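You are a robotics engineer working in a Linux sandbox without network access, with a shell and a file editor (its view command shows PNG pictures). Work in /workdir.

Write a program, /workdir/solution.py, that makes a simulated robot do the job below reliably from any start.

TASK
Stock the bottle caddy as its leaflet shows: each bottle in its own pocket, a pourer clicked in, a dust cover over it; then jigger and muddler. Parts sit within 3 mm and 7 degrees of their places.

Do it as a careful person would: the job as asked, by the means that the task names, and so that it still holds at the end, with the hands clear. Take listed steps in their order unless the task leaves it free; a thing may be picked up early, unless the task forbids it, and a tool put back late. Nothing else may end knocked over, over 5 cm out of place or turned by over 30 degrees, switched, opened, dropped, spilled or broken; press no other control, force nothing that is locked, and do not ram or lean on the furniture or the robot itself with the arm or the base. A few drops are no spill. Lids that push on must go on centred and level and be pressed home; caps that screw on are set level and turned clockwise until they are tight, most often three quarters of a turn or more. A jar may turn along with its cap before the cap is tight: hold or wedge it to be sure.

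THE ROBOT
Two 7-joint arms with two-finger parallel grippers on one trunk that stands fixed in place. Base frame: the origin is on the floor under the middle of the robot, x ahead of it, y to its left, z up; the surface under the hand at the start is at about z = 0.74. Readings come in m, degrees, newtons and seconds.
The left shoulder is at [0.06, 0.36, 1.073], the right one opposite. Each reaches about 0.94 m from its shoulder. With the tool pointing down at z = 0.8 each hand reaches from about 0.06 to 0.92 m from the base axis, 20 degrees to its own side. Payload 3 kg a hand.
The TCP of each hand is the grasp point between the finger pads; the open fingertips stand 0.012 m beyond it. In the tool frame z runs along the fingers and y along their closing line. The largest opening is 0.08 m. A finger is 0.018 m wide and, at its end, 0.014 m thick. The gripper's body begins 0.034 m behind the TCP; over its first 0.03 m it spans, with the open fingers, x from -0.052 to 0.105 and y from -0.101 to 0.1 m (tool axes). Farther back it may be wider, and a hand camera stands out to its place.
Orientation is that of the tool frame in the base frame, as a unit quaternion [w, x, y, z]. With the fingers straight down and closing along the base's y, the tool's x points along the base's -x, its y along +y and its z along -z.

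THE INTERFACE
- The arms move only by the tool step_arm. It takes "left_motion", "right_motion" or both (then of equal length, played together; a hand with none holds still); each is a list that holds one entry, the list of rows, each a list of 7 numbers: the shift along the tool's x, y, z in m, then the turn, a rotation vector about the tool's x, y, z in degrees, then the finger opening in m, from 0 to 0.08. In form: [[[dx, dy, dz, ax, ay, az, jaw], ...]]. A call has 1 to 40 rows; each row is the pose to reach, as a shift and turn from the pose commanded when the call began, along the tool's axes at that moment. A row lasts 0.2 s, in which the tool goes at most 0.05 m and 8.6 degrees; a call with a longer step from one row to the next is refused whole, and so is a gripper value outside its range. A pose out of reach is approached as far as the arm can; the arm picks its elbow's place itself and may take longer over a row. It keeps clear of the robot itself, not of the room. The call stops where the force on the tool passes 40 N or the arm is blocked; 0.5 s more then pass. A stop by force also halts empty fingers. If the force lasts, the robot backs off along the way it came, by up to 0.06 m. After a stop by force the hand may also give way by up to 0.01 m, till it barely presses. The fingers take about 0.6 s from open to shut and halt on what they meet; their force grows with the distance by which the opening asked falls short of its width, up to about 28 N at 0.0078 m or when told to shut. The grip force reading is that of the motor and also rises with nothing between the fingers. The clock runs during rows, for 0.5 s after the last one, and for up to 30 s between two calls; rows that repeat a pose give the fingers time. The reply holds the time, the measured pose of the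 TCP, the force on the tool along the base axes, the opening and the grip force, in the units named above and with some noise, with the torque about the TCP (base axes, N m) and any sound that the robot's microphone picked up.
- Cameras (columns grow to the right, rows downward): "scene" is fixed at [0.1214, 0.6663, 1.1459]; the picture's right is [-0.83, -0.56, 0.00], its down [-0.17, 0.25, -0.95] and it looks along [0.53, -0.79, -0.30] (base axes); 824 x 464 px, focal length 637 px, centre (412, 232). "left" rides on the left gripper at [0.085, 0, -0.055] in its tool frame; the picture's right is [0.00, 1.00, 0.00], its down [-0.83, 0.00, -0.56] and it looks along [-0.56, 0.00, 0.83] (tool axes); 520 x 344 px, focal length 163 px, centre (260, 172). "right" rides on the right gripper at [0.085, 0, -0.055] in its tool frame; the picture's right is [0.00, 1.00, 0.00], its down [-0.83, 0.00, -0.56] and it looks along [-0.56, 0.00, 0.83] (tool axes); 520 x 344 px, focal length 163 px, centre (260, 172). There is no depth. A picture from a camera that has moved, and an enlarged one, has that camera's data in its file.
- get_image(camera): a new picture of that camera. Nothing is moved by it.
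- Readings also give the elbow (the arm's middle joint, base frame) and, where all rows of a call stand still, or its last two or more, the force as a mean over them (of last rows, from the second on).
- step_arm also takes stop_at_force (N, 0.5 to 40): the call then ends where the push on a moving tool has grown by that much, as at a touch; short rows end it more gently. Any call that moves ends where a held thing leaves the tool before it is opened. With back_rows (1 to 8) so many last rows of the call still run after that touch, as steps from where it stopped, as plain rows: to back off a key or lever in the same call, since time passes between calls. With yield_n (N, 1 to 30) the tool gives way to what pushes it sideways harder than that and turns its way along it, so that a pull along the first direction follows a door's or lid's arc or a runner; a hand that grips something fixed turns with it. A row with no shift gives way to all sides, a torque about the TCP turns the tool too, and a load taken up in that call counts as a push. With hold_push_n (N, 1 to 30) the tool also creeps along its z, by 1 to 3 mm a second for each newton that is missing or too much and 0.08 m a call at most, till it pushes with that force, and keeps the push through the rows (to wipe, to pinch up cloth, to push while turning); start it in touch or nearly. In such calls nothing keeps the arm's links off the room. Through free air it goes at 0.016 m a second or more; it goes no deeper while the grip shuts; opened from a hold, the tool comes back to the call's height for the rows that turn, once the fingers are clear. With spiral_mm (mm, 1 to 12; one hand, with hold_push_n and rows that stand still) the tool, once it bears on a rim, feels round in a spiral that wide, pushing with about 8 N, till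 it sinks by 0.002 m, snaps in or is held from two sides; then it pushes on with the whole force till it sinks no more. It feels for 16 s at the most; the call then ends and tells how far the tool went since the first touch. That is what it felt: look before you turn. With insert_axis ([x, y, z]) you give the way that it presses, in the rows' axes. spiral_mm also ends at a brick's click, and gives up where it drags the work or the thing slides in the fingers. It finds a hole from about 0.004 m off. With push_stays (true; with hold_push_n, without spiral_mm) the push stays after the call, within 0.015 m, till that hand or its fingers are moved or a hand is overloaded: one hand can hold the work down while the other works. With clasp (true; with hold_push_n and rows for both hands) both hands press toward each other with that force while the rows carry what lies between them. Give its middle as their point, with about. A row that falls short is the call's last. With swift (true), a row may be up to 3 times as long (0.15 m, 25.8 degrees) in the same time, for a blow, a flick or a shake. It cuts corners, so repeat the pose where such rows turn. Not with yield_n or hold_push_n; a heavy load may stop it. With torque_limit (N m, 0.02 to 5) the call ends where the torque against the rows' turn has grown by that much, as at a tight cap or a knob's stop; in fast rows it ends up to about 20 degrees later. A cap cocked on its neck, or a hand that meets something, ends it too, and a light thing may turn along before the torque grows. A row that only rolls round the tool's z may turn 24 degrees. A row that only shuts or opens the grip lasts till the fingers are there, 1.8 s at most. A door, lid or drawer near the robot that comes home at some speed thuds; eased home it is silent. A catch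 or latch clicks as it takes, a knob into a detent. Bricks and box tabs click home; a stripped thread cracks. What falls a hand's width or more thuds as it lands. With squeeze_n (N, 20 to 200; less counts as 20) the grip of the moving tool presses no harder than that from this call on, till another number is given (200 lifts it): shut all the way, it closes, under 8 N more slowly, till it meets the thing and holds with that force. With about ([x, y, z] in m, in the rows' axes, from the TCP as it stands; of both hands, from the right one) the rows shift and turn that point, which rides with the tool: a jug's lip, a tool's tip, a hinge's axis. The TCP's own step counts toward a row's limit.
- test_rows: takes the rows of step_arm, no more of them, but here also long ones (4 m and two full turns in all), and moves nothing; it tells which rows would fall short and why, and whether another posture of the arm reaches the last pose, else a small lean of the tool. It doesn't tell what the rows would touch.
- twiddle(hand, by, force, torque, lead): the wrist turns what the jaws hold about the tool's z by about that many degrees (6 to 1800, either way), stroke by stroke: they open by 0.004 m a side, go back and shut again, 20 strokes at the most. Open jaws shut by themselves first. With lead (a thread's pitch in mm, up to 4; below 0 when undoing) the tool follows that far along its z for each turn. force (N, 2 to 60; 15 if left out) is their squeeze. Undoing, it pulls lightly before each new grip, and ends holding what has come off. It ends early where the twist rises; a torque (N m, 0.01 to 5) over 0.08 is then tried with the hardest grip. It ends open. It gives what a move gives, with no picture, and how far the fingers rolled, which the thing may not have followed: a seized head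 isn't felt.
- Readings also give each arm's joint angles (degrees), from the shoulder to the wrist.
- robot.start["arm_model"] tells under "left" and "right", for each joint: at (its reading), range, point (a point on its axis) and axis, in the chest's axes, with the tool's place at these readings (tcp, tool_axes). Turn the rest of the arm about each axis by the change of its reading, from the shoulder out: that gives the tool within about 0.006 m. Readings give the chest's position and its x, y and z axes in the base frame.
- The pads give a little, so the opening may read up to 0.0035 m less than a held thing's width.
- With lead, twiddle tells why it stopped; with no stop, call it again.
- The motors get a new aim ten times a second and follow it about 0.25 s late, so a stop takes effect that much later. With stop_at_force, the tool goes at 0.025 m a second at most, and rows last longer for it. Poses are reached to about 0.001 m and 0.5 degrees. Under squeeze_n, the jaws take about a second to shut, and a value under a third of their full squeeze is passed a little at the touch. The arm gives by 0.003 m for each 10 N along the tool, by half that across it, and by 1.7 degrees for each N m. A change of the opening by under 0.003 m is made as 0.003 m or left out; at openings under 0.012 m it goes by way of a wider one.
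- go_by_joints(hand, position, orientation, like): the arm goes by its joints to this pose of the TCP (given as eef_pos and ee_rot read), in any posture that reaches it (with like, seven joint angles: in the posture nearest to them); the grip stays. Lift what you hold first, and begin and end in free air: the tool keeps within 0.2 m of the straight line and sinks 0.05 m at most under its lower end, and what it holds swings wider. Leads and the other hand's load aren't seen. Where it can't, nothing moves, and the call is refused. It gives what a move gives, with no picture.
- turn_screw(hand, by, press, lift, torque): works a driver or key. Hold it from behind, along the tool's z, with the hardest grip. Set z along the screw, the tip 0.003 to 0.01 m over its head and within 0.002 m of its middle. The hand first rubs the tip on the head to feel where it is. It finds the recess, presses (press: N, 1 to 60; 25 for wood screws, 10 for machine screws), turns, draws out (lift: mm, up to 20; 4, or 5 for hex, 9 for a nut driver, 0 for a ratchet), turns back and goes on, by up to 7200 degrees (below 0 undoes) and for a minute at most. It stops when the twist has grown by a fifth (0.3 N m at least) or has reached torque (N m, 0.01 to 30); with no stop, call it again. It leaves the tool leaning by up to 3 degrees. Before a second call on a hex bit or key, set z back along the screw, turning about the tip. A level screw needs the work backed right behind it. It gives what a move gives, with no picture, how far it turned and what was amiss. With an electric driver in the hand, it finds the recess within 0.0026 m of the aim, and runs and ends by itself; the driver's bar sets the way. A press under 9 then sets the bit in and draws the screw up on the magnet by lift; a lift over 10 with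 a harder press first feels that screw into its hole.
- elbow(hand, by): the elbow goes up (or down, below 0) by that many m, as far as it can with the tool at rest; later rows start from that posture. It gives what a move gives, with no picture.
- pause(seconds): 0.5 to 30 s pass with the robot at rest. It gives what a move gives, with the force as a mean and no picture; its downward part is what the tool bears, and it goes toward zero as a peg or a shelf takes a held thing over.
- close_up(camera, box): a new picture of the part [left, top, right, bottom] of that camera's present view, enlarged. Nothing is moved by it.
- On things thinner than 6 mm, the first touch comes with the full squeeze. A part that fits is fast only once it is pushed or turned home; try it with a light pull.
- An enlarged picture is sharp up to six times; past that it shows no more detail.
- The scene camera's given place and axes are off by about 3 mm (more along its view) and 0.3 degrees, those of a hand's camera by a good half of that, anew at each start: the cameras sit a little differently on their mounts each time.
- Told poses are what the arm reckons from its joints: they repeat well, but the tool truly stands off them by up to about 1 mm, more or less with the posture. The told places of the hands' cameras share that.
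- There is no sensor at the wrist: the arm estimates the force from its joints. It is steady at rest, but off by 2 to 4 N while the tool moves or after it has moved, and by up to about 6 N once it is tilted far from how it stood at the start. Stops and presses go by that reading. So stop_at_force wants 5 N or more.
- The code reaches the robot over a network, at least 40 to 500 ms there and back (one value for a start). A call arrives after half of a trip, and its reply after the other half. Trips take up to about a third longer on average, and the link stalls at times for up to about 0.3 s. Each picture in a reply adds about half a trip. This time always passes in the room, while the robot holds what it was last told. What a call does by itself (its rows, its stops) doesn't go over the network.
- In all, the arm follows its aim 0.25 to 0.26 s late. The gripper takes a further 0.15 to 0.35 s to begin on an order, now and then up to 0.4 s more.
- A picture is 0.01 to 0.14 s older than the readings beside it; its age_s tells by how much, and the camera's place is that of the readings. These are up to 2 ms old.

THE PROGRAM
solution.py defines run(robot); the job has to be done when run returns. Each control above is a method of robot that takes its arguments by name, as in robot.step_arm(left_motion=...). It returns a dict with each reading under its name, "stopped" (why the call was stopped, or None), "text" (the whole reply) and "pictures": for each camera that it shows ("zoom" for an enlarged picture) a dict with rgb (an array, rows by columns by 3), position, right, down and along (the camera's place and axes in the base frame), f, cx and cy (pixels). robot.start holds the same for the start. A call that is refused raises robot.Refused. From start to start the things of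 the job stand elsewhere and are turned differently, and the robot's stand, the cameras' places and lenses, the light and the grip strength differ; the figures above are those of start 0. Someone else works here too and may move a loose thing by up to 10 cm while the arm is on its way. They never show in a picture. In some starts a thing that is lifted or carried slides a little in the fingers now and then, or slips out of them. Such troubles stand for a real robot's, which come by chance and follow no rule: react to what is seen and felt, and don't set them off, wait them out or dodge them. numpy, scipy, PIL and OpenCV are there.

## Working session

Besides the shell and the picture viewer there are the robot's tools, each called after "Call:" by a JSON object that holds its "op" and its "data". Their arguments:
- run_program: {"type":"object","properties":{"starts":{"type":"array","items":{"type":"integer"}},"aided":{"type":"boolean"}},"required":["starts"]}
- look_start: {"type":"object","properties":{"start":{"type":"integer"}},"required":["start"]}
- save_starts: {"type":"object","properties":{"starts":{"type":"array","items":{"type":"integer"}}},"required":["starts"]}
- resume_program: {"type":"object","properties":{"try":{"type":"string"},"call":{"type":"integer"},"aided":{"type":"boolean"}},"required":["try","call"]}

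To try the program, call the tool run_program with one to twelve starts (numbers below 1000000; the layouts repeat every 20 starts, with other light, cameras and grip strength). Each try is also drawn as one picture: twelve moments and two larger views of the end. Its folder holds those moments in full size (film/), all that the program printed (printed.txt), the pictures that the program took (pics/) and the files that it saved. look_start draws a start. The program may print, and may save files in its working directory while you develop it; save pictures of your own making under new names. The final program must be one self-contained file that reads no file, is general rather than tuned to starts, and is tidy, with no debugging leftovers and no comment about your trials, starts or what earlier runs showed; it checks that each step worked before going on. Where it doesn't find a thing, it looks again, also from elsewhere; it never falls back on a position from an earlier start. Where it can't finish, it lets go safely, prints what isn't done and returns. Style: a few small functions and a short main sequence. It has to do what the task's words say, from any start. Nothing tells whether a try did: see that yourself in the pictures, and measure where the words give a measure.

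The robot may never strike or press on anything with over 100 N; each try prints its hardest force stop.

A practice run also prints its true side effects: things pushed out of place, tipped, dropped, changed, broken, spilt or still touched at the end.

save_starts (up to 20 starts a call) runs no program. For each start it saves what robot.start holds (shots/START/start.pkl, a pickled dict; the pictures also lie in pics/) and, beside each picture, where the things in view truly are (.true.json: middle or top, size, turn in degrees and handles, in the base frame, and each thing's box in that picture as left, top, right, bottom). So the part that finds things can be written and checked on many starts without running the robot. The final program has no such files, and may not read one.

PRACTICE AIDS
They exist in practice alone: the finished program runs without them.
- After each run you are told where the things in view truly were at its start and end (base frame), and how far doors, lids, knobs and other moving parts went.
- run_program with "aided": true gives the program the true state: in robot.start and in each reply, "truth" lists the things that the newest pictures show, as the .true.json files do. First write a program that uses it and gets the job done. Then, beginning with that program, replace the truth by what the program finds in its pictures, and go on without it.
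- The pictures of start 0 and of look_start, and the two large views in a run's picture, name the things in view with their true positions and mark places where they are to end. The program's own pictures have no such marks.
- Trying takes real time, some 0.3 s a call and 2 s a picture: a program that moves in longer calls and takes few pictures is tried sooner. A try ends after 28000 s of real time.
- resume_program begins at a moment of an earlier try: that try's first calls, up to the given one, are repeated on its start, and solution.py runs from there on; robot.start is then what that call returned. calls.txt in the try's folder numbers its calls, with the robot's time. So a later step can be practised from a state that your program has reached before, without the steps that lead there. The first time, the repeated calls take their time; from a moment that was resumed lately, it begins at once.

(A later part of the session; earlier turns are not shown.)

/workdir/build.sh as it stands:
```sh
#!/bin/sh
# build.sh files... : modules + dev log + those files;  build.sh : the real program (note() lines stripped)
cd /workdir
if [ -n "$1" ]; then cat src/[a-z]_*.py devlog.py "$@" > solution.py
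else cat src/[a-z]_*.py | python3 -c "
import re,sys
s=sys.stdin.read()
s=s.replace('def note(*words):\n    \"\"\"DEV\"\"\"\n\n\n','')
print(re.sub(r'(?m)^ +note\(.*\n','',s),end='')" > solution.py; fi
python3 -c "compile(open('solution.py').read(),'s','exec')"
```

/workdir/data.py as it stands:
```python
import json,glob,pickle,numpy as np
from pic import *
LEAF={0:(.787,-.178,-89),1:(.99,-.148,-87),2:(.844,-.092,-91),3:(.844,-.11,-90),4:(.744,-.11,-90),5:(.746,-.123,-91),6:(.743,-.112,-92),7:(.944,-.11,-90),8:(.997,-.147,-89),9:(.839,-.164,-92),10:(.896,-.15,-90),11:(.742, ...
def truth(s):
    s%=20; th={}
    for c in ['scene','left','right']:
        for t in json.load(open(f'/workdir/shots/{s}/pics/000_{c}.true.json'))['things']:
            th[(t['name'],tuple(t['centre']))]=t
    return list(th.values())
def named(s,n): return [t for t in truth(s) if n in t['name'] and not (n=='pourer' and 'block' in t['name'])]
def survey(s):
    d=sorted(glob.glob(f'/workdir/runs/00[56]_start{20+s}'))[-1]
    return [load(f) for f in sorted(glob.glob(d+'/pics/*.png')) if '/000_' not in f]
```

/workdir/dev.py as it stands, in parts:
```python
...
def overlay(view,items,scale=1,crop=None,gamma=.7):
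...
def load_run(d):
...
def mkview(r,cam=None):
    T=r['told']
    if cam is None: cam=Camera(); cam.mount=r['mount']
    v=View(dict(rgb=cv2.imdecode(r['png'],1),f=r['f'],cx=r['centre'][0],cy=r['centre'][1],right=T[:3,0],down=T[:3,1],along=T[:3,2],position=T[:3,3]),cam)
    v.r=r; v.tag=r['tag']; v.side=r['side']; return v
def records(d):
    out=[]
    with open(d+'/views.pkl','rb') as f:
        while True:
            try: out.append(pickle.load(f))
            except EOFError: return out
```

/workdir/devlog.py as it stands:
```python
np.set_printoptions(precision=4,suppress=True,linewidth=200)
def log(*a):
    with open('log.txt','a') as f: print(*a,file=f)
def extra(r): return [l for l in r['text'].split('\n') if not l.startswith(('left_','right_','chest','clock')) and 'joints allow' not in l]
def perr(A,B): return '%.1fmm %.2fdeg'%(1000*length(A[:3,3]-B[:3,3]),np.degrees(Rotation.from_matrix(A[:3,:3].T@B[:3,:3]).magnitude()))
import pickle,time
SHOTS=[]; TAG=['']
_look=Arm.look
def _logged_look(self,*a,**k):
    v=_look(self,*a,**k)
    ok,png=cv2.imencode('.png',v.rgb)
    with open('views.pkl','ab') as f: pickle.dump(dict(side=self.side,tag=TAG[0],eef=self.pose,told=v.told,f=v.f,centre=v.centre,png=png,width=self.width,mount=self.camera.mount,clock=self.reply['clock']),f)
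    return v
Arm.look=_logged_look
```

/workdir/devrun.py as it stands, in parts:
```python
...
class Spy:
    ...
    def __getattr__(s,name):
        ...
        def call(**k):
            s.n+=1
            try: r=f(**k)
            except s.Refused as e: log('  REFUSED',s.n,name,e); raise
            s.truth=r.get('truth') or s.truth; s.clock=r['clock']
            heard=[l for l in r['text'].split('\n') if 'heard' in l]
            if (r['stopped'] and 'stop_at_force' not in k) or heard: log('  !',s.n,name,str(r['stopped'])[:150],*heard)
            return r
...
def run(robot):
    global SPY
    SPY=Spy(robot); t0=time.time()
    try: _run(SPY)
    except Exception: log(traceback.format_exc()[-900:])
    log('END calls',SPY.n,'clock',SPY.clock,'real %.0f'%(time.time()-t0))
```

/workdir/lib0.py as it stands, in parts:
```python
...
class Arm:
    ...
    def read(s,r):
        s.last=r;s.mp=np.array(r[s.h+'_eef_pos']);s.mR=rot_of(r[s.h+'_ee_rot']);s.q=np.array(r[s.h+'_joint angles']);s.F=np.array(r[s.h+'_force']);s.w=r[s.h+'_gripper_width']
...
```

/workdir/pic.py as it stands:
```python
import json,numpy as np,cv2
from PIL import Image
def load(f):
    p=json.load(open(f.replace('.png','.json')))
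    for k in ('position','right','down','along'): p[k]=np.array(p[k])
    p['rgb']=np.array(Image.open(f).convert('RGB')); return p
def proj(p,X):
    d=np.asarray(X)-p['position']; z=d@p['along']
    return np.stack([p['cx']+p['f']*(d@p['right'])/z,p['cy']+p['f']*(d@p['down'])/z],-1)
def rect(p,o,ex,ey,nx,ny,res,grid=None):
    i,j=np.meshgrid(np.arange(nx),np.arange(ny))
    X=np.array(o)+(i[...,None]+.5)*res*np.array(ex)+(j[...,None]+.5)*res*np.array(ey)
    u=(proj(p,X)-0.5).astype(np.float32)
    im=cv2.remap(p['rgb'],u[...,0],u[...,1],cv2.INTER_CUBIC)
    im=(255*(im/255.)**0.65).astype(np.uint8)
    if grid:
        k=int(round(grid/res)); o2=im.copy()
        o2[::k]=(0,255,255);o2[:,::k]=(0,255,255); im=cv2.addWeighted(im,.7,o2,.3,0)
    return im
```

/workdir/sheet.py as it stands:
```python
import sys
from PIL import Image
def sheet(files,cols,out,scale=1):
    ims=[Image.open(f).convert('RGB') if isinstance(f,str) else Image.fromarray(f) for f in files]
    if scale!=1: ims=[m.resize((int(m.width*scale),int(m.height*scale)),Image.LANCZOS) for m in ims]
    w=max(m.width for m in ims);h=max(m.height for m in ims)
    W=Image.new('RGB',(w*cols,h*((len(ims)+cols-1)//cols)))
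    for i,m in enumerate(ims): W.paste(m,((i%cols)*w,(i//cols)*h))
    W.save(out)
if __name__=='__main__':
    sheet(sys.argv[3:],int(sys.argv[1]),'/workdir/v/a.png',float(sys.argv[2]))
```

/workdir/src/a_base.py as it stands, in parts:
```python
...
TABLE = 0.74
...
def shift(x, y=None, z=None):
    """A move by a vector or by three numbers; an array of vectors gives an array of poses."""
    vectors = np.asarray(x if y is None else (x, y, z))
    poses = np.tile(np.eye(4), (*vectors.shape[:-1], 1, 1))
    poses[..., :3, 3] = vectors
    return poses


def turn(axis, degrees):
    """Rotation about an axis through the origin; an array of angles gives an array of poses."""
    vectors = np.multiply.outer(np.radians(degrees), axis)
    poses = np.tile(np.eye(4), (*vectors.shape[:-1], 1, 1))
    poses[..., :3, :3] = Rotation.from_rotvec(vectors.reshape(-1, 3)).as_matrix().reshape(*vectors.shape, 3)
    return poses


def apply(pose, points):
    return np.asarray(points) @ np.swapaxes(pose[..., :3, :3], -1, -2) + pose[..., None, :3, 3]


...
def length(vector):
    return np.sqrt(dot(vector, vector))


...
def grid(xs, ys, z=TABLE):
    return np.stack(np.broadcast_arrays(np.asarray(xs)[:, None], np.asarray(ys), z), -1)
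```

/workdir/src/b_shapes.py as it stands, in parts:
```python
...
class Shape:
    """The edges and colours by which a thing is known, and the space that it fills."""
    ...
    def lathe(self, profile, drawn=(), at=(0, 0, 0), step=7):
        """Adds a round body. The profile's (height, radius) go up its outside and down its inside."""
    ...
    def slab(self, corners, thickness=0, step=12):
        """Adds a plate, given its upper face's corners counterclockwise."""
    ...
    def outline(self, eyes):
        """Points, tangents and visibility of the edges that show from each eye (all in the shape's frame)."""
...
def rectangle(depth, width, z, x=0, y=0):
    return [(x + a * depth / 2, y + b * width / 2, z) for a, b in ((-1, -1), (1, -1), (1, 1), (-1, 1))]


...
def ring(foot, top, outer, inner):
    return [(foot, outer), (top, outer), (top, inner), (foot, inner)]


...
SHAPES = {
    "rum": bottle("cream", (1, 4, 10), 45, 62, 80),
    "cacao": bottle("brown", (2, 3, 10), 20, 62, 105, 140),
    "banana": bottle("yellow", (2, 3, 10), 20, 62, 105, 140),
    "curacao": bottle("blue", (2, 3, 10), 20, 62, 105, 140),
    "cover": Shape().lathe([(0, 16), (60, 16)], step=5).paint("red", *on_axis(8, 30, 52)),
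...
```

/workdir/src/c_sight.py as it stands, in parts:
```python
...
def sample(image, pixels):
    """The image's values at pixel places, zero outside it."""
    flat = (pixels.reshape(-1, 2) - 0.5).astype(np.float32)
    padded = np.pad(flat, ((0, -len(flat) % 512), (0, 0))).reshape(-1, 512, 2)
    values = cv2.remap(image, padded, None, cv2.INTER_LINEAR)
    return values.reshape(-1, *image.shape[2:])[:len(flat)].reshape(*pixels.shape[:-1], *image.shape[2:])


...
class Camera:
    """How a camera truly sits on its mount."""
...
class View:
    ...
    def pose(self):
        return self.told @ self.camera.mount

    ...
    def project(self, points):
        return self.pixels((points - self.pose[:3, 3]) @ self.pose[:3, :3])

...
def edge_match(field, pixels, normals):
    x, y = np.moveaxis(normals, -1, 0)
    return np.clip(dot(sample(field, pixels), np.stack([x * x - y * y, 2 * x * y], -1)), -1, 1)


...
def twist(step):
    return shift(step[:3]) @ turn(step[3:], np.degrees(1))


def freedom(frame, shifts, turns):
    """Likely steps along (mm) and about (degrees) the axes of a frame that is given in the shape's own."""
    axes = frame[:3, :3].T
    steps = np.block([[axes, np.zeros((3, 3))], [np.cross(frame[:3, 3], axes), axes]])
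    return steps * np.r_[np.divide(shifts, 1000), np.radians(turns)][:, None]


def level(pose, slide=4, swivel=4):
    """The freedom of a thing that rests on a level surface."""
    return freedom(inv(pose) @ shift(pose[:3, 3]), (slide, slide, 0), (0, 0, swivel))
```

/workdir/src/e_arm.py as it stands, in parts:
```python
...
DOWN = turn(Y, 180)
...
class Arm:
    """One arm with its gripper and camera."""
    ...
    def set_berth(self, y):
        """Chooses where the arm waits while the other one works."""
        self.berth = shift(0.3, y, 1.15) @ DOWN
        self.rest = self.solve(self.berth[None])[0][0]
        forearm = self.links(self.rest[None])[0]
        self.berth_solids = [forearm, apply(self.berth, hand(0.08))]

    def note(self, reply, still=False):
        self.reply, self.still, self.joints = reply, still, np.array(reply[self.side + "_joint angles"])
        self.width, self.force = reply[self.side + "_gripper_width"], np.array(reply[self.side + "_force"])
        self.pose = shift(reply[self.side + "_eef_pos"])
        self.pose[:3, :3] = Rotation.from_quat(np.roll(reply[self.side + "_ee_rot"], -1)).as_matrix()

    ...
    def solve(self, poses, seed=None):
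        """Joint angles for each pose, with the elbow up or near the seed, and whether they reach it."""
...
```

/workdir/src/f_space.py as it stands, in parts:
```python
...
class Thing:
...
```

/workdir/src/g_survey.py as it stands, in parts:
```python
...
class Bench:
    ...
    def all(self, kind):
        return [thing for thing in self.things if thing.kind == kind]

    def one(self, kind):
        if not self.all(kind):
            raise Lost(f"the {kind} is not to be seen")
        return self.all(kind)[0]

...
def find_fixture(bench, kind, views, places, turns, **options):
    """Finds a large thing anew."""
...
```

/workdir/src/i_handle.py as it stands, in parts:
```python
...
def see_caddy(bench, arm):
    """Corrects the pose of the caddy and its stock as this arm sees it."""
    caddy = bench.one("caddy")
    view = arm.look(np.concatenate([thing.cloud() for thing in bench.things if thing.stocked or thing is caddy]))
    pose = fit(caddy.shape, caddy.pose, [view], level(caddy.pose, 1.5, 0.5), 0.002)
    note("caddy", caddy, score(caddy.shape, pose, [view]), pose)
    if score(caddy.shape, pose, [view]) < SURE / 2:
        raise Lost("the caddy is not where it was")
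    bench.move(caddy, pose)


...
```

Call:
{"op": "run_program", "data": {"starts": [10], "aided": true}}

```text
start 10: the program ran to its end; ended at 6 s after 4 calls; force stops 0; side effects: none; picture: runs/016_start10/film.png
truly, at the start (base frame, m): bottle caddy middle [0.692, -0.16, 0.765], turned -90.0 degrees; white rum bottle middle [0.567, 0.042, 0.82], turned 46.0 degrees; dust cover middle [0.479, -0.283, 0.77], turned 92.0 degrees; cacao liqueur bottle middle [0.71, 0.053, 0.82], turned 70.0 degrees; dust cover middle [0.529, -0.459, 0.77], turned 116.0 degrees; banana liqueur bottle middle [0.566, -0.187, 0.82], turned -20.0 degrees; dust cover middle [0.539, -0.088, 0.77], turned 72.0 degrees; blue curacao bottle middle [0.695, 0.168, 0.82], turned 77.0 degrees; dust cover middle [0.652, -0.53, 0.77], turned 151.0 degrees; brass jigger middle [0.572, 0.131, 0.777], turned -68.0 degrees; beech muddler middle [0.744, -0.407, 0.817], turned -78.0 degrees; pourer middle [0.473, -0.522, 0.752], turned 94.0 degrees; pourer middle [0.541, -0.35, 0.752], turned -58.0 degrees; pourer middle [0.738, -0.498, 0.752], turned 143.0 degrees; pourer middle [0.58, -0.277, 0.752], turned 1.0 degrees; cream charger middle [0.64, 0.28, 0.782], turned -90.0 degrees
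truly, at the end (base frame, m): bottle caddy middle [0.692, -0.16, 0.765], turned -90.0 degrees; white rum bottle middle [0.567, 0.042, 0.82], turned 46.0 degrees; dust cover middle [0.479, -0.283, 0.77], turned 92.0 degrees; cacao liqueur bottle middle [0.71, 0.053, 0.82], turned 70.0 degrees; dust cover middle [0.529, -0.459, 0.77], turned 116.0 degrees; banana liqueur bottle middle [0.566, -0.187, 0.82], turned -20.0 degrees; dust cover middle [0.539, -0.088, 0.77], turned 72.0 degrees; blue curacao bottle middle [0.695, 0.168, 0.82], turned 77.0 degrees; dust cover middle [0.652, -0.53, 0.77], turned 151.0 degrees; brass jigger middle [0.572, 0.131, 0.777], turned -68.0 degrees; beech muddler middle [0.744, -0.407, 0.817], turned -78.0 degrees; pourer middle [0.473, -0.522, 0.752], turned 94.0 degrees; pourer middle [0.541, -0.35, 0.752], turned -58.0 degrees; pourer middle [0.738, -0.498, 0.752], turned 143.0 degrees; pourer middle [0.58, -0.277, 0.752], turned 1.0 degrees; cream charger middle [0.56, 0.28, 0.782], turned -90.0 degrees
```

```bash
cd /workdir && cat $(ls -d runs/*_start10 | tail -1)/log.txt
```

```text
Traceback (most recent call last):
  File "solution.py", line 1251, in run
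    try: _run(SPY)
         ~~~~^^^^^
  File "solution.py", line 1191, in run
    survey(bench)
    ~~~~~~^^^^^^^
  File "solution.py", line 815, in survey
    overview(bench)
    ~~~~~~~~^^^^^^^
  File "solution.py", line 749, in overview
    views.append(arm.look())
                 ~~~~~~~~^^
  File "solution.py", line 1205, in _logged_look
    v=_look(self,*a,**k)
  File "solution.py", line 554, in look
    picture = self.robot.get_image(camera=self.side)["pictures"][self.side]
              ~~~~~~~~~~~~~~~~~~~~^^^^^^^^^^^^^^^^^^
  File "solution.py", line 1220, in call
    s.truth=r.get('truth') or s.truth; s.clock=r['clock']
                                               ~^^^^^^^^^
KeyError: 'clock'

END calls 4 clock 5.7 real 3
```

```bash
cd /workdir && sed -i "s/s.clock=r\['clock'\]/s.clock=r.get('clock',s.clock)/; s/if (r\['stopped'\] and/if (r.get('stopped') and/; s/str(r\['stopped'\])/str(r.get('stopped'))/" devrun.py && ./build.sh devrun.py
```

```text
(no output)
```

Call:
{"op": "run_program", "data": {"starts": [10], "aided": true}}

```text
start 10: the program ran to its end; ended at 12 s after 8 calls; force stops 0; side effects: none; picture: runs/017_start10/film.png
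truly, at the start (base frame, m): bottle caddy middle [0.692, -0.16, 0.765], turned -90.0 degrees; white rum bottle middle [0.567, 0.042, 0.82], turned 46.0 degrees; dust cover middle [0.479, -0.283, 0.77], turned 92.0 degrees; cacao liqueur bottle middle [0.71, 0.053, 0.82], turned 70.0 degrees; dust cover middle [0.529, -0.459, 0.77], turned 116.0 degrees; banana liqueur bottle middle [0.566, -0.187, 0.82], turned -20.0 degrees; dust cover middle [0.539, -0.088, 0.77], turned 72.0 degrees; blue curacao bottle middle [0.695, 0.168, 0.82], turned 77.0 degrees; dust cover middle [0.652, -0.53, 0.77], turned 151.0 degrees; brass jigger middle [0.572, 0.131, 0.777], turned -68.0 degrees; beech muddler middle [0.744, -0.407, 0.817], turned -78.0 degrees; pourer middle [0.473, -0.522, 0.752], turned 94.0 degrees; pourer middle [0.541, -0.35, 0.752], turned -58.0 degrees; pourer middle [0.738, -0.498, 0.752], turned 143.0 degrees; pourer middle [0.58, -0.277, 0.752], turned 1.0 degrees; cream charger middle [0.64, 0.28, 0.782], turned -90.0 degrees
truly, at the end (base frame, m): bottle caddy middle [0.692, -0.16, 0.765], turned -90.0 degrees; white rum bottle middle [0.567, 0.042, 0.82], turned 46.0 degrees; dust cover middle [0.479, -0.283, 0.77], turned 92.0 degrees; cacao liqueur bottle middle [0.71, 0.053, 0.82], turned 70.0 degrees; dust cover middle [0.529, -0.459, 0.77], turned 116.0 degrees; banana liqueur bottle middle [0.566, -0.187, 0.82], turned -20.0 degrees; dust cover middle [0.539, -0.088, 0.77], turned 72.0 degrees; blue curacao bottle middle [0.695, 0.168, 0.82], turned 77.0 degrees; dust cover middle [0.652, -0.53, 0.77], turned 151.0 degrees; brass jigger middle [0.572, 0.131, 0.777], turned -68.0 degrees; beech muddler middle [0.744, -0.407, 0.817],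 turned -78.0 degrees; pourer middle [0.473, -0.522, 0.752], turned 94.0 degrees; pourer middle [0.541, -0.35, 0.752], turned -58.0 degrees; pourer middle [0.738, -0.498, 0.752], turned 143.0 degrees; pourer middle [0.58, -0.277, 0.752], turned 1.0 degrees
```

```bash
cd /workdir && cat $(ls -d runs/*_start10 | tail -1)/log.txt
```

```text
 1191, in run
    survey(bench)
    ~~~~~~^^^^^^^
  File "solution.py", line 815, in survey
    overview(bench)
    ~~~~~~~~^^^^^^^
  File "solution.py", line 750, in overview
    find_fixture(bench, "caddy", views, grid(np.arange(0.35, 1, 0.005), np.arange(-0.45, 0.3, 0.005)), np.arange(-15, 16, 3), keep=2000)
    ~~~~~~~~~~~~^^^^^^^^^^^^^^^^^^^^^^^^^^^^^^^^^^^^^^^^^^^^^^^^^^^^^^^^^^^^^^^^^^^^^^^^^^^^^^^^^^^^^^^^^^^^^^^^^^^^^^^^^^^^^^^^^^^^^^^^
  File "solution.py", line 731, in find_fixture
    note(kind, round(value, 2), pose[:2, 3].round(3))
    ~~~~^^^^^^^^^^^^^^^^^^^^^^^^^^^^^^^^^^^^^^^^^^^^^
  File "solution.py", line 1237, in note
    elif what in('spot','caddy','spout'): log('   ',what,'%.2f'%a[1],vs(a[0].kind,a[2]) if a[2] is not None else '')
                                                         ~~~~~~^~~~~
TypeError: only length-1 arrays can be converted to Python scalars

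END calls 8 clock 11.5 real 7
```

```bash
cd /workdir && sed -i 's/note("caddy", caddy/note("recaddy", caddy/' src/i_handle.py && sed -i "s/elif what in('spot','caddy','spout')/elif what in('spot','recaddy','spout')/; s/traceback.format_exc()\[-900:\]/'EXC',*[l.strip()[:150] for l in traceback.format_exc().split('\\\\n') if l.strip() and '^^' not in l and '~~' not in l][-7:]/" devrun.py && cat > mock.py <<'EOF'
"""python3 mock.py [layouts] : runs the whole program on a kinematic mock, perception stubbed"""
import sys,glob,os
for f in sorted(glob.glob('/workdir/src/[a-z]_*.py'))+['devlog.py','devrun.py']: exec(compile(open(f).read(),f,'exec'))
Arm.look=_look
VERBOSE=len(sys.argv)>2; LINES=[]
def log(*a):
    LINES.append(' '.join(map(str,a)))
    if VERBOSE: print(*a,flush=True)
class Mock:
    class Refused(Exception): pass
    def __init__(s,n):
        s.start=pickle.load(open(f'/workdir/shots/{n}/start.pkl','rb')); s.state=dict(s.start); s.arms={k:Arm(s,k) for k in('left','right')}; s.snap=False
    def reply(s,text=''):
        for k,a in s.arms.items():
            s.state.update({k+'_eef_pos':a.pose[:3,3],k+'_ee_rot':np.roll(Rotation.from_matrix(a.pose[:3,:3]).as_quat(),1),k+'_joint angles':a.joints,k+'_gripper_width':a.width})
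        return {**s.state,'stopped':None,'text':text}
    def go_by_joints(s,hand,position,orientation,like):
        a=s.arms[hand]; a.pose=shift(position); a.pose[:3,:3]=Rotation.from_quat(np.roll(orientation,-1)).as_matrix(); a.joints=np.array(like); return s.reply()
    def step_arm(s,**k):
        side='left' if 'left_motion' in k else 'right'; a=s.arms[side]; rows=np.array(k[side+'_motion'][0]); P=a.pose
        d=np.diff(np.r_[np.zeros((1,7)),rows],axis=0); assert len(rows)<=40 and length(d[:,:3]).max()<=.05 and length(d[:,3:6]).max()<=8.6
        for r in (rows[len(rows)//2],rows[-1]):
            a.pose=P@shift(r[:3])@turn(r[3:6],1); q,ok=a.solve(a.pose[None],a.joints); a.joints=q[0]
        if not ok[0] and k.get('stop_at_force',0)<30: log('SHORT',side,a.pose[:3,3].round(3),q[0].round(0))
        a.width=rows[-1,6] or WIDTH[0]
        if k.get('stop_at_force',0)>30: return s.reply('heard: snap')
        return s.reply()
    def pause(s,seconds): return s.reply()
    def pic(s,camera):
        T=s.arms[camera].pose@s.arms[camera].lens.told
        return dict(rgb=np.random.randint(0,255,(34,52,3),np.uint8),f=16,cx=26,cy=17,right=T[:3,0],down=T[:3,1],along=T[:3,2],position=T[:3,3])
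    def get_image(s,camera): return {'pictures':{camera:s.pic(camera)}}
    def close_up(s,camera,box): return {'pictures':{'zoom':s.pic(camera)}}
WIDTH=[0]; _close=close_on
def close_on(arm,pose,grip,*a): WIDTH[0]=grip.width; return _close(arm,pose,grip,*a)
def fit(shape,pose,*a,**k): return pose
def score(*a): return .2
def search(shape,poses,views,*a,**k): poses=poses.reshape(-1,4,4); return [(.2,poses[len(poses)//2])]
def agreement(e,shape,poses,views): return np.ones(len(poses))
def survey(b):
    b.things=[Thing(k,P) for k,P in pickle.load(open(f'v/things{N}.pkl','rb'))]; b.arms[0].set_berth(max(b.wall+.17,-.5))
_see=see_spout; _work=work_spout; RNG=np.random.default_rng(1)
def see_spout(b,arm,spout,bottle):
    _see(b,arm,spout,bottle); spout.err=getattr(spout,'err',RNG.uniform(-180,180))
    spout.pose=shift(spout.pose[:3,3])@turn(Z,np.degrees(np.arctan2(*b.one('caddy').pose[1::-1,0]))-90-spout.err); return spout.err
_pinch=plan_pinch
def plan_pinch(b,spout,w): o=_pinch(b,spout,w); spout.err-=o[-1]; return o
for N in eval(sys.argv[1]):
    LINES.clear(); run(Mock(N)); out=''
    for l in LINES:
        w=l.split()
        if l[0]=='#': out+=(' '+w[3][:2] if w[2]=='STOCK' else ' (%s%s)'%(w[3][:3],w[-2]))+w[-4][0].upper()+w[-3][4:-2]
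        elif w[0]=='pinch': out+=',%s%.0f'%(w[1][0],float(w[2]))
        elif w[0] in('EXC','END','SHORT','trouble'): out+=' '+l[-200:]
    print(N,out,flush=True)
EOF
cat > t16.py <<'EOF'
exec(open('dev.py').read())
import glob
for d in sorted(['runs/013_start61']+glob.glob('runs/014_start6?')+glob.glob('runs/015_start7?'),key=lambda d:int(d[-2:])):
    s,b,V=load_run(d); V=[v for v in V if v.tag=='over']
    for v in V: v.camera=Camera()
    b.things=[Thing(k,P) for k,P in pickle.load(open(f'v/things{s%20}.pkl','rb')) if 'leaflet' not in k]
    x,y=b.one('caddy').pose[:2,3]
    for kind, offset in (("leaflet", 0), ("other leaflet", 0.7)):
        find_fixture(b, kind, V, grid(x + np.arange(0.04, 0.22, 0.005), y + offset + np.arange(-0.2, 0.2, 0.005)), np.arange(-8, 9, 2))
    L=LEAF[s%20]; print(s,(b.one('leaflet').pose[:2,3]-(np.array(L[:2])-(.095,0) if L else 0)).round(3),len(b.all('other leaflet')),end='; ')
    if s==76: b.things.append(Thing('curacao',shift(.842,.17,TABLE)))
    pickle.dump([(t.kind,t.pose) for t in b.things],open(f'v/things{s%20}.pkl','wb'))
EOF
python3 t16.py; echo; timeout 500 python3 mock.py "[10]"
```

```text
60 [ 0.    -0.003] 1; 61 [ 0.002 -0.005] 1; 62 [-0.002  0.   ] 1; 63 [ 0.006 -0.   ] 1; 64 [0.003 0.   ] 1; 65 [0.001 0.002] 1; 66 [-0.001  0.003] 1; 67 [ 0.001 -0.003] 1; 68 [ 0.004 -0.006] 1; 69 [-0.     0.002] 1; 70 [0.001 0.001] 1; 71 [-0.002 -0.004] 1; 72 [ 0.754 -0.087] 1; 73 [0.001 0.001] 1; 74 [0. 0.] 1; 75 [-0.     0.001] 1; 76 [-0.    -0.001] 1; 77 [-0.001  0.   ] 1; 78 [ 0.001 -0.001] 1; 79 [0.001 0.002] 1; 
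10  ruR0 3, in look picture = self.robot.close_up(camera=self.side, box=corners)["pictures"]["zoom"] File "devrun.py", line 12, in call heard=[l for l in r['text'].split('\n') if 'heard' in l] KeyError: 'text' END calls 6 clock 0.0 real 1
```

```bash
cd /workdir && sed -i "s/r\['text'\].split/r.get('text','').split/" devrun.py && timeout 500 python3 mock.py "[10]"
```

```text
10  ruR0 caR0 SHORT right [0.712 0.054 1.138] [ 32.  60.  -0.  40.   0. 105. -13.] baR0 cuR0 poR3,r0 poL3,r0,r0 (pouw8)R11 poR2,r0,r0 (pouw8)R13 poR2,r0,r0 coR0 coR0 coR1 coR1 jiR0 muR0 END calls 514 clock 0.0 real 27
```

```bash
cd /workdir && ./build.sh devrun.py
```

```text
(no output)
```

Call:
{"op": "run_program", "data": {"starts": [10], "aided": true}}

```text
start 10: the program ran to its end; ended at 159 s after 93 calls; force stops 0; side effects: none; picture: runs/018_start10/film.png
truly, at the start (base frame, m): bottle caddy middle [0.692, -0.16, 0.765], turned -90.0 degrees; white rum bottle middle [0.567, 0.042, 0.82], turned 46.0 degrees; dust cover middle [0.479, -0.283, 0.77], turned 92.0 degrees; cacao liqueur bottle middle [0.71, 0.053, 0.82], turned 70.0 degrees; dust cover middle [0.529, -0.459, 0.77], turned 116.0 degrees; banana liqueur bottle middle [0.566, -0.187, 0.82], turned -20.0 degrees; dust cover middle [0.539, -0.088, 0.77], turned 72.0 degrees; blue curacao bottle middle [0.695, 0.168, 0.82], turned 77.0 degrees; dust cover middle [0.652, -0.53, 0.77], turned 151.0 degrees; brass jigger middle [0.572, 0.131, 0.777], turned -68.0 degrees; beech muddler middle [0.744, -0.407, 0.817], turned -78.0 degrees; pourer middle [0.473, -0.522, 0.752], turned 94.0 degrees; pourer middle [0.541, -0.35, 0.752], turned -58.0 degrees; pourer middle [0.738, -0.498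, 0.752], turned 143.0 degrees; pourer middle [0.58, -0.277, 0.752], turned 1.0 degrees; cream charger middle [0.64, 0.28, 0.782], turned -90.0 degrees
truly, at the end (base frame, m): bottle caddy middle [0.692, -0.16, 0.765], turned -90.0 degrees; white rum bottle middle [0.73, -0.049, 0.836], turned 47.0 degrees; dust cover middle [0.479, -0.283, 0.77], turned 92.0 degrees; cacao liqueur bottle middle [0.71, 0.053, 0.82], turned 70.0 degrees; dust cover middle [0.529, -0.459, 0.77], turned 116.0 degrees; banana liqueur bottle middle [0.566, -0.187, 0.82], turned -20.0 degrees; dust cover middle [0.539, -0.088, 0.77], turned 72.0 degrees; blue curacao bottle middle [0.695, 0.168, 0.82], turned 77.0 degrees; dust cover middle [0.652, -0.53, 0.77], turned 151.0 degrees; brass jigger middle [0.572, 0.131, 0.777], turned -68.0 degrees; beech muddler middle [0.744, -0.407, 0.817], turned -78.0 degrees; pourer middle [0.473, -0.522, 0.752], turned 94.0 degrees; pourer middle [0.541, -0.35, 0.752], turned -58.0 degrees; pourer middle [0.738, -0.498, 0.752], turned 143.0 degrees; pourer middle [0.58, -0.277, 0.752], turned 1.0 degrees; caddy leaflet middle [0.896, -0.15, 0.873], turned -90.0 degrees
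```

```bash
cd /workdir && cat $(ls -d runs/*_start10 | tail -1)/log.txt
```

```text
  see caddy 0.21 [ 0.692 -0.162]
  see leaflet 0.33 [ 0.8   -0.152]
  see other leaflet 0.44 [0.799 0.555]
  see table 0.4 [ 0.449 -0.58 ]
  see table 0.39 [ 0.451 -0.579]
  see block 0.28 [ 0.686 -0.421]
  see muddler 0.26
  see cover 0.44 0.41 0.38 0.33
  see banana 0.29
  see curacao 0.26
  see cacao 0.24
  see jigger 0.26
  see pourer 0.18 0.17 0.17 0.16
  see rum 0.21
#71 t88 STOCK rum [0.567 0.042] right cost0.0 w25 tilt0
    spot 0.24 e[0.7 0.7 0.0] tilt0.0/0
    closed 25.4/25
    load 0.17 e[1.1 0.1 2.3] tilt0.1/0 slid [ 0.7 -0.1 -2.4] [ 0.1  0.1 -0. ]
    recaddy 0.33 e[0.1 -0.2 -0.0] tilt0.0/0
    lower 3.3 F [-3.  0.  4.] 
    spot 0.04 e[-2.0 0.5 -0.0] tilt0.0/0
EXC File "solution.py", line 1193, in run stock(bench, kind, seat) File "solution.py", line 1183, in stock spot(way.arm, way.thing, 0.004) File "solution.py", line 963, in spot raise Lost(f"the {thing.kind} is not where it was") <run_path>.Lost: the rum is not where it was
END calls 93 clock 158.1 real 126
```

```bash
cd /workdir && cat >> dev.py <<'EOF'
def last(s): return sorted(glob.glob(f'/workdir/runs/*_start{s}'))[-1]
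def tile(ims,cols,w=400,name='a'):
    ims=[cv2.resize(i,(w,int(w*i.shape[0]/i.shape[1])),interpolation=cv2.INTER_AREA) for i in ims]
    ims+=[np.zeros_like(ims[0])]*(-len(ims)%cols)
    cv2.imwrite(f'/workdir/v/{name}.png',np.vstack([np.hstack(ims[i:i+cols]) for i in range(0,len(ims),cols)])[...,::-1])
EOF
python3 - <<'EOF'
exec(open('dev.py').read())
R=records(last(10))[-4:]
print([(r['tag'],r['f']) for r in R])
tile([mkview(r).rgb for r in R],2,480)
EOF
```

```text
[('plan', 424.5), ('closed', 307.6), ('load', 313.3), ('lower', 456.5)]
```

View /workdir/v/a.png

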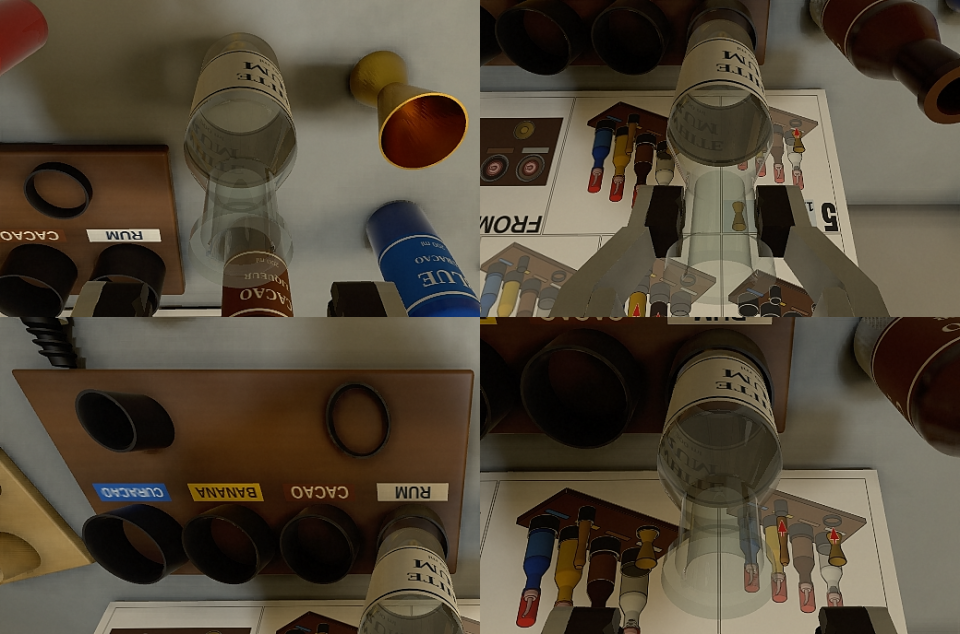

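```bash
cd /workdir && python3 - <<'EOF'
exec(open('dev.py').read())
R=records(last(10))[-4:]; V=[mkview(r) for r in R]; S=SHAPES['rum']
ims=[]
for v,P in ((V[0],shift(.567,.042,.74)),(V[1],V[1].r['eef']@DOWN@shift(0,0,-.143)),(V[3],shift(.73,-.049,.756))):
    P=shift(P[:3,3])
    Q=fit(S,P,[v],freedom(np.eye(4),(2,2,2),(1,1,0)))
    print((Q[:3,3]-P[:3,3])*1000,[agreement(e,S,T[None],[v]) for T in (P,Q) for e in (edge_evidence,colour_evidence)],sample(v.tones,v.project(apply(P,np.array([p for p,_ in S.spots])))[0]).round(2).ravel())
    ims.append(overlay(v,[(S,P)],2)[:, 270:770])
tile(ims,3,420)
EOF
```

```text
[-0.1267  0.5166  2.1553] [array([0.2258]), array([0.75]), array([0.3148]), array([0.75])] [ 0.08 -0.29  4.35  0.07 -0.3   4.46  0.07 -0.3   4.46]
[-0.7147 -0.4231  2.0049] [array([0.1807]), array([0.4568]), array([0.2897]), array([0.4608])] [ 0.11 -0.27  3.64  0.08 -0.3   4.46  0.1  -0.31  4.01]
[-0.5523  0.3394  2.1684] [array([0.1936]), array([0.0378]), array([0.2745]), array([0.045])] [ 0.21 -0.35  3.57  0.1  -0.29  3.79  0.09 -0.33  3.77]
```

View /workdir/v/a.png

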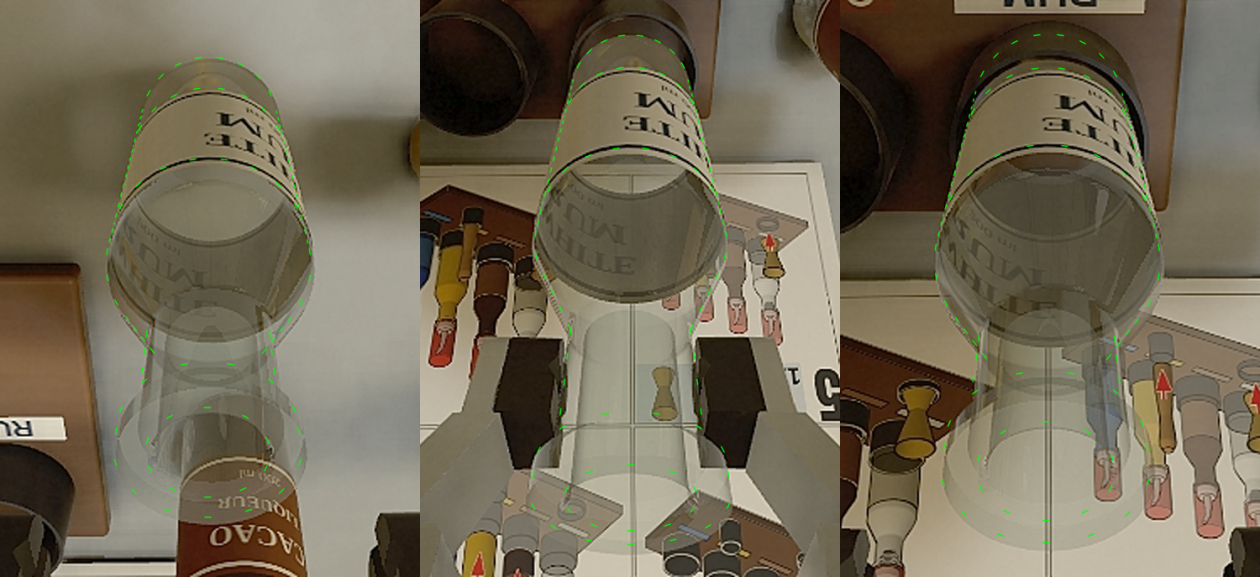

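```bash
cd /workdir && cat > t17.py <<'EOF'
exec(open('dev.py').read())
M={'left':[],'right':[]}
for d in sorted(['runs/013_start61']+glob.glob('runs/014_start6?')+glob.glob('runs/015_start7?'),key=lambda d:int(d[-2:])):
    th,m=pickle.load(open(d+'/bench.pkl','rb'))
    for k in M: M[k].append(np.r_[m[k][:3,3]*1000,Rotation.from_matrix(m[k][:3,:3]).as_rotvec(degrees=True)])
for k in M: print(k,np.mean(M[k],0).round(2),np.std(M[k],0).round(2))
m=records(last(10))[-1]['mount']; print(m[:3,3]*1000)
EOF
python3 t17.py
```

```text
left [ 0.63  0.77 -2.56 -0.05 -0.09  0.  ] [0.82 1.   2.58 0.09 0.11 0.08]
right [ 0.6   1.26 -1.97  0.15 -0.05 -0.06] [1.32 1.71 1.45 0.09 0.11 0.06]
[ 0.6192  2.808  -0.9516]
```

```bash
cd /workdir && python3 - <<'EOF'
from data import *
seen=set()
for s in range(3):
  for t in truth(s):
    if t['name'] not in seen and any(k in t['name'] for k in('caddy','rum','cover','jigger','muddler','block')): seen.add(t['name']); print(t['name'],t['size'],t['foot_top_z'],end=' | ')
EOF
cat > refit.py <<'EOF'
exec(open('dev.py').read())
RUNS=sorted(['runs/013_start61']+glob.glob('runs/014_start6?')+glob.glob('runs/015_start7?'),key=lambda d:int(d[-2:]))
def sharp(shape,pose,views):
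    t=0
    for v in views:
        _,px,n,sp=v.outline(shape,pose[None]); t+=(np.minimum(sp,12)*edge_match(v.edges,px,n)).sum()
    return t
def descend(make,par,data,step,keys=None):
    for k in keys or par:
        vals=par[k]+step*np.arange(-3,4); tot=[]
        for x in vals:
            S=make({**par,k:x}); tot.append(sum(sharp(S,P,V) for P,V in data))
        i=int(np.clip(np.argmax(tot),1,5)); a,b,c=tot[i-1:i+2]
        par[k]=round(float(vals[i]+step*np.clip(.5*(a-c)/min(a-2*b+c,-1e-9),-1,1)),2)
def slim(v): v.tones=v.soft_edges=v.rgb=None; v.r=None; return v
EOF
cat > t18.py <<'EOF'
exec(open('refit.py').read())
def make(p):
    s=Shape().slab(rectangle(p['D'],p['W'],p['H']),p['H']-p['F'],step=12)
    for k,c in zip((1.5,.5,-.5,-1.5),(1,0,1,1)):
        s.lathe(ring(p['H'],p['ph'],p['po'],p['pi']),(1,2),(p['px'],k*p['py'],0),9)
        if c: s.slab(rectangle(p['ld'],p['lw'],p['H'],p['lx'],k*p['py']),step=6)
    s.lathe(ring(p['H'],p['jh'],p['jo'],p['ji']),(1,2),(p['jx'],p['jy'],0))
    return s.lathe(ring(p['H'],p['mh'],p['mo'],p['mi']),(1,2),(p['mx'],p['my'],0))
par=dict(D=147,W=304,H=16,F=1,ph=49.6,po=28.5,pi=26.9,px=38.1,py=74.4,ld=13.8,lw=57.4,lx=1.8,jh=24,jo=21.6,ji=20,jx=-45.2,jy=75,mh=51,mo=16.2,mi=14.6,mx=-45,my=-75)
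data=[]
for d in RUNS[::1]:
    th,m=pickle.load(open(d+'/bench.pkl','rb')); C=[P for k,P in th if k=='caddy'][0]; R=[r for r in records(d) if r['tag']=='tour']
    for side in('right','left'):
        cam=Camera(); rs=[r for r in R if r['side']==side]; V=[]
        for i,r in enumerate(rs):
            if (i+1==len(rs) or not np.allclose(rs[i+1]['eef'],r['eef'],atol=1e-3)) and abs(r['eef'][1,3]-C[1,3])<.2: V.append(slim(mkview(r,cam)))
        data.append([C,V])
print([len(V) for _,V in data])
for it in range(4):
    S=make(par); ms=[]
    for e in data:
        e[1][0].camera.mount=np.eye(4); e[0]=fit(S,e[0],e[1],level(e[0]),.004,True); m=e[1][0].camera.mount
        ms.append(np.r_[m[:3,3],Rotation.from_matrix(m[:3,:3]).as_rotvec()])
    mean=np.mean(ms,0); print(it,'mean',(mean*np.r_[[1000]*3,[57.3]*3]).round(2),'sd',(np.std(ms,0)*np.r_[[1000]*3,[57.3]*3]).round(2),round(sum(sharp(S,P,V) for P,V in data)),flush=True)
    if it==3: break
    for e in data: e[1][0].camera.mount=e[1][0].camera.mount@twist(-mean*[0,1,1,1,0,0])
    descend(make,par,data,.4 if it==0 else .2); print(par,flush=True)
EOF
timeout 570 python3 t18.py
```

```text
bottle caddy [0.304, 0.148, 0.051] [0.74, 0.791] | white rum bottle [0.048, 0.048, 0.16] [0.74, 0.9] | dust cover [0.032, 0.032, 0.06] [0.74, 0.8] | brass jigger [0.042, 0.04, 0.075] [0.74, 0.815] | beech muddler [0.024, 0.024, 0.135] [0.75, 0.885] | pourer drying block [0.11, 0.17, 0.04] [0.74, 0.78] | [4, 2, 4, 3, 4, 3, 4, 3, 4, 2, 4, 2, 4, 2, 4, 3, 4, 3, 4, 2, 4, 3, 4, 2, 4, 3, 4, 3, 4, 2, 4, 2, 4, 3, 4, 3, 4, 3, 4, 3]
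0 mean [ 0.48  0.97 -2.36  0.05 -0.05 -0.02] sd [1.16 1.4  2.12 0.13 0.1  0.07] 164275
{'D': 146.72, 'W': 302.8, 'H': 14.91, 'F': 0.23, 'ph': 48.4, 'po': 27.71, 'pi': 27.26, 'px': 37.96, 'py': 74.25, 'ld': 13.76, 'lw': 56.79, 'lx': 1.59, 'jh': 23.42, 'jo': 21.3, 'ji': 21.2, 'jx': -45.29, 'jy': 74.33, 'mh': 49.8, 'mo': 15.21, 'mi': 14.83, 'mx': -45.0, 'my': -74.52}
1 mean [ 0.44  0.37 -0.45  0.09 -0.07  0.05] sd [1.19 1.43 2.12 0.14 0.11 0.06] 178253
{'D': 147.07, 'W': 302.94, 'H': 15.26, 'F': 0.83, 'ph': 48.07, 'po': 28.02, 'pi': 27.86, 'px': 37.78, 'py': 74.04, 'ld': 13.69, 'lw': 56.71, 'lx': 1.56, 'jh': 23.72, 'jo': 21.39, 'ji': 21.1, 'jx': -45.2, 'jy': 74.24, 'mh': 50.35, 'mo': 15.28, 'mi': 15.13, 'mx': -45.12, 'my': -74.26}
2 mean [ 0.28  0.48 -0.37  0.09 -0.05  0.07] sd [1.22 1.44 2.13 0.14 0.11 0.06] 196364
{'D': 146.99, 'W': 302.68, 'H': 15.57, 'F': 1.33, 'ph': 47.89, 'po': 28.12, 'pi': 27.97, 'px': 37.92, 'py': 74.04, 'ld': 13.71, 'lw': 56.64, 'lx': 1.44, 'jh': 23.75, 'jo': 21.28, 'ji': 21.0, 'jx': -45.2, 'jy': 74.2, 'mh': 49.96, 'mo': 15.4, 'mi': 15.23, 'mx': -45.03, 'my': -74.15}
3 mean [ 0.32  0.37 -0.27  0.07 -0.05  0.04] sd [1.2  1.45 2.12 0.14 0.11 0.06] 203759
```

```bash
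cd /workdir && python3 - <<'EOF'
s=open('t18.py').read()
s=s.replace("def make(p):","def ring(f,t,o,i): return [(f,o),(t,o),(t-2.5,o-2.4),(f,o-2.4)]\ndef make(p):").replace("(1,2),","(1,),")
s=s.replace(s[s.index("par=dict"):s.index("data=[]")],"par=dict(D=147,W=303,H=16,F=1.3,ph=48,po=28,pi=0,px=38,py=74,ld=13.7,lw=56.6,lx=1.5,jh=24,jo=21.2,ji=0,jx=-45.1,jy=74,mh=50.5,mo=15.3,mi=0,mx=-45,my=-74)\n")
s=s.replace("descend(make,par,data,.4 if it==0 else .2)","descend(make,par,data,.2,[k for k in par if k not in('pi','ji','mi','H')])")
open('t18.py','w').write(s)
EOF
timeout 570 python3 t18.py | tail -5
```

```text
1 mean [ 0.33  0.24 -0.27  0.04 -0.03 -0.01] sd [1.17 1.41 2.11 0.13 0.1  0.06] 156102
{'D': 146.71, 'W': 302.11, 'H': 16, 'F': 1.31, 'ph': 47.81, 'po': 28.18, 'pi': 0, 'px': 38.12, 'py': 73.99, 'ld': 13.62, 'lw': 56.54, 'lx': 1.36, 'jh': 23.86, 'jo': 21.24, 'ji': 0, 'jx': -45.18, 'jy': 74.1, 'mh': 50.0, 'mo': 15.47, 'mi': 0, 'mx': -44.89, 'my': -74.09}
2 mean [ 0.32  0.2  -0.16  0.04 -0.02 -0.02] sd [1.17 1.41 2.12 0.12 0.1  0.07] 156533
{'D': 146.68, 'W': 302.08, 'H': 16, 'F': 1.39, 'ph': 47.82, 'po': 28.17, 'pi': 0, 'px': 38.15, 'py': 73.99, 'ld': 13.6, 'lw': 56.54, 'lx': 1.4, 'jh': 23.94, 'jo': 21.23, 'ji': 0, 'jx': -45.18, 'jy': 74.08, 'mh': 50.06, 'mo': 15.46, 'mi': 0, 'mx': -44.87, 'my': -74.09}
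3 mean [ 0.31  0.21 -0.15  0.04 -0.02 -0.02] sd [1.17 1.41 2.12 0.12 0.1  0.07] 156597
```

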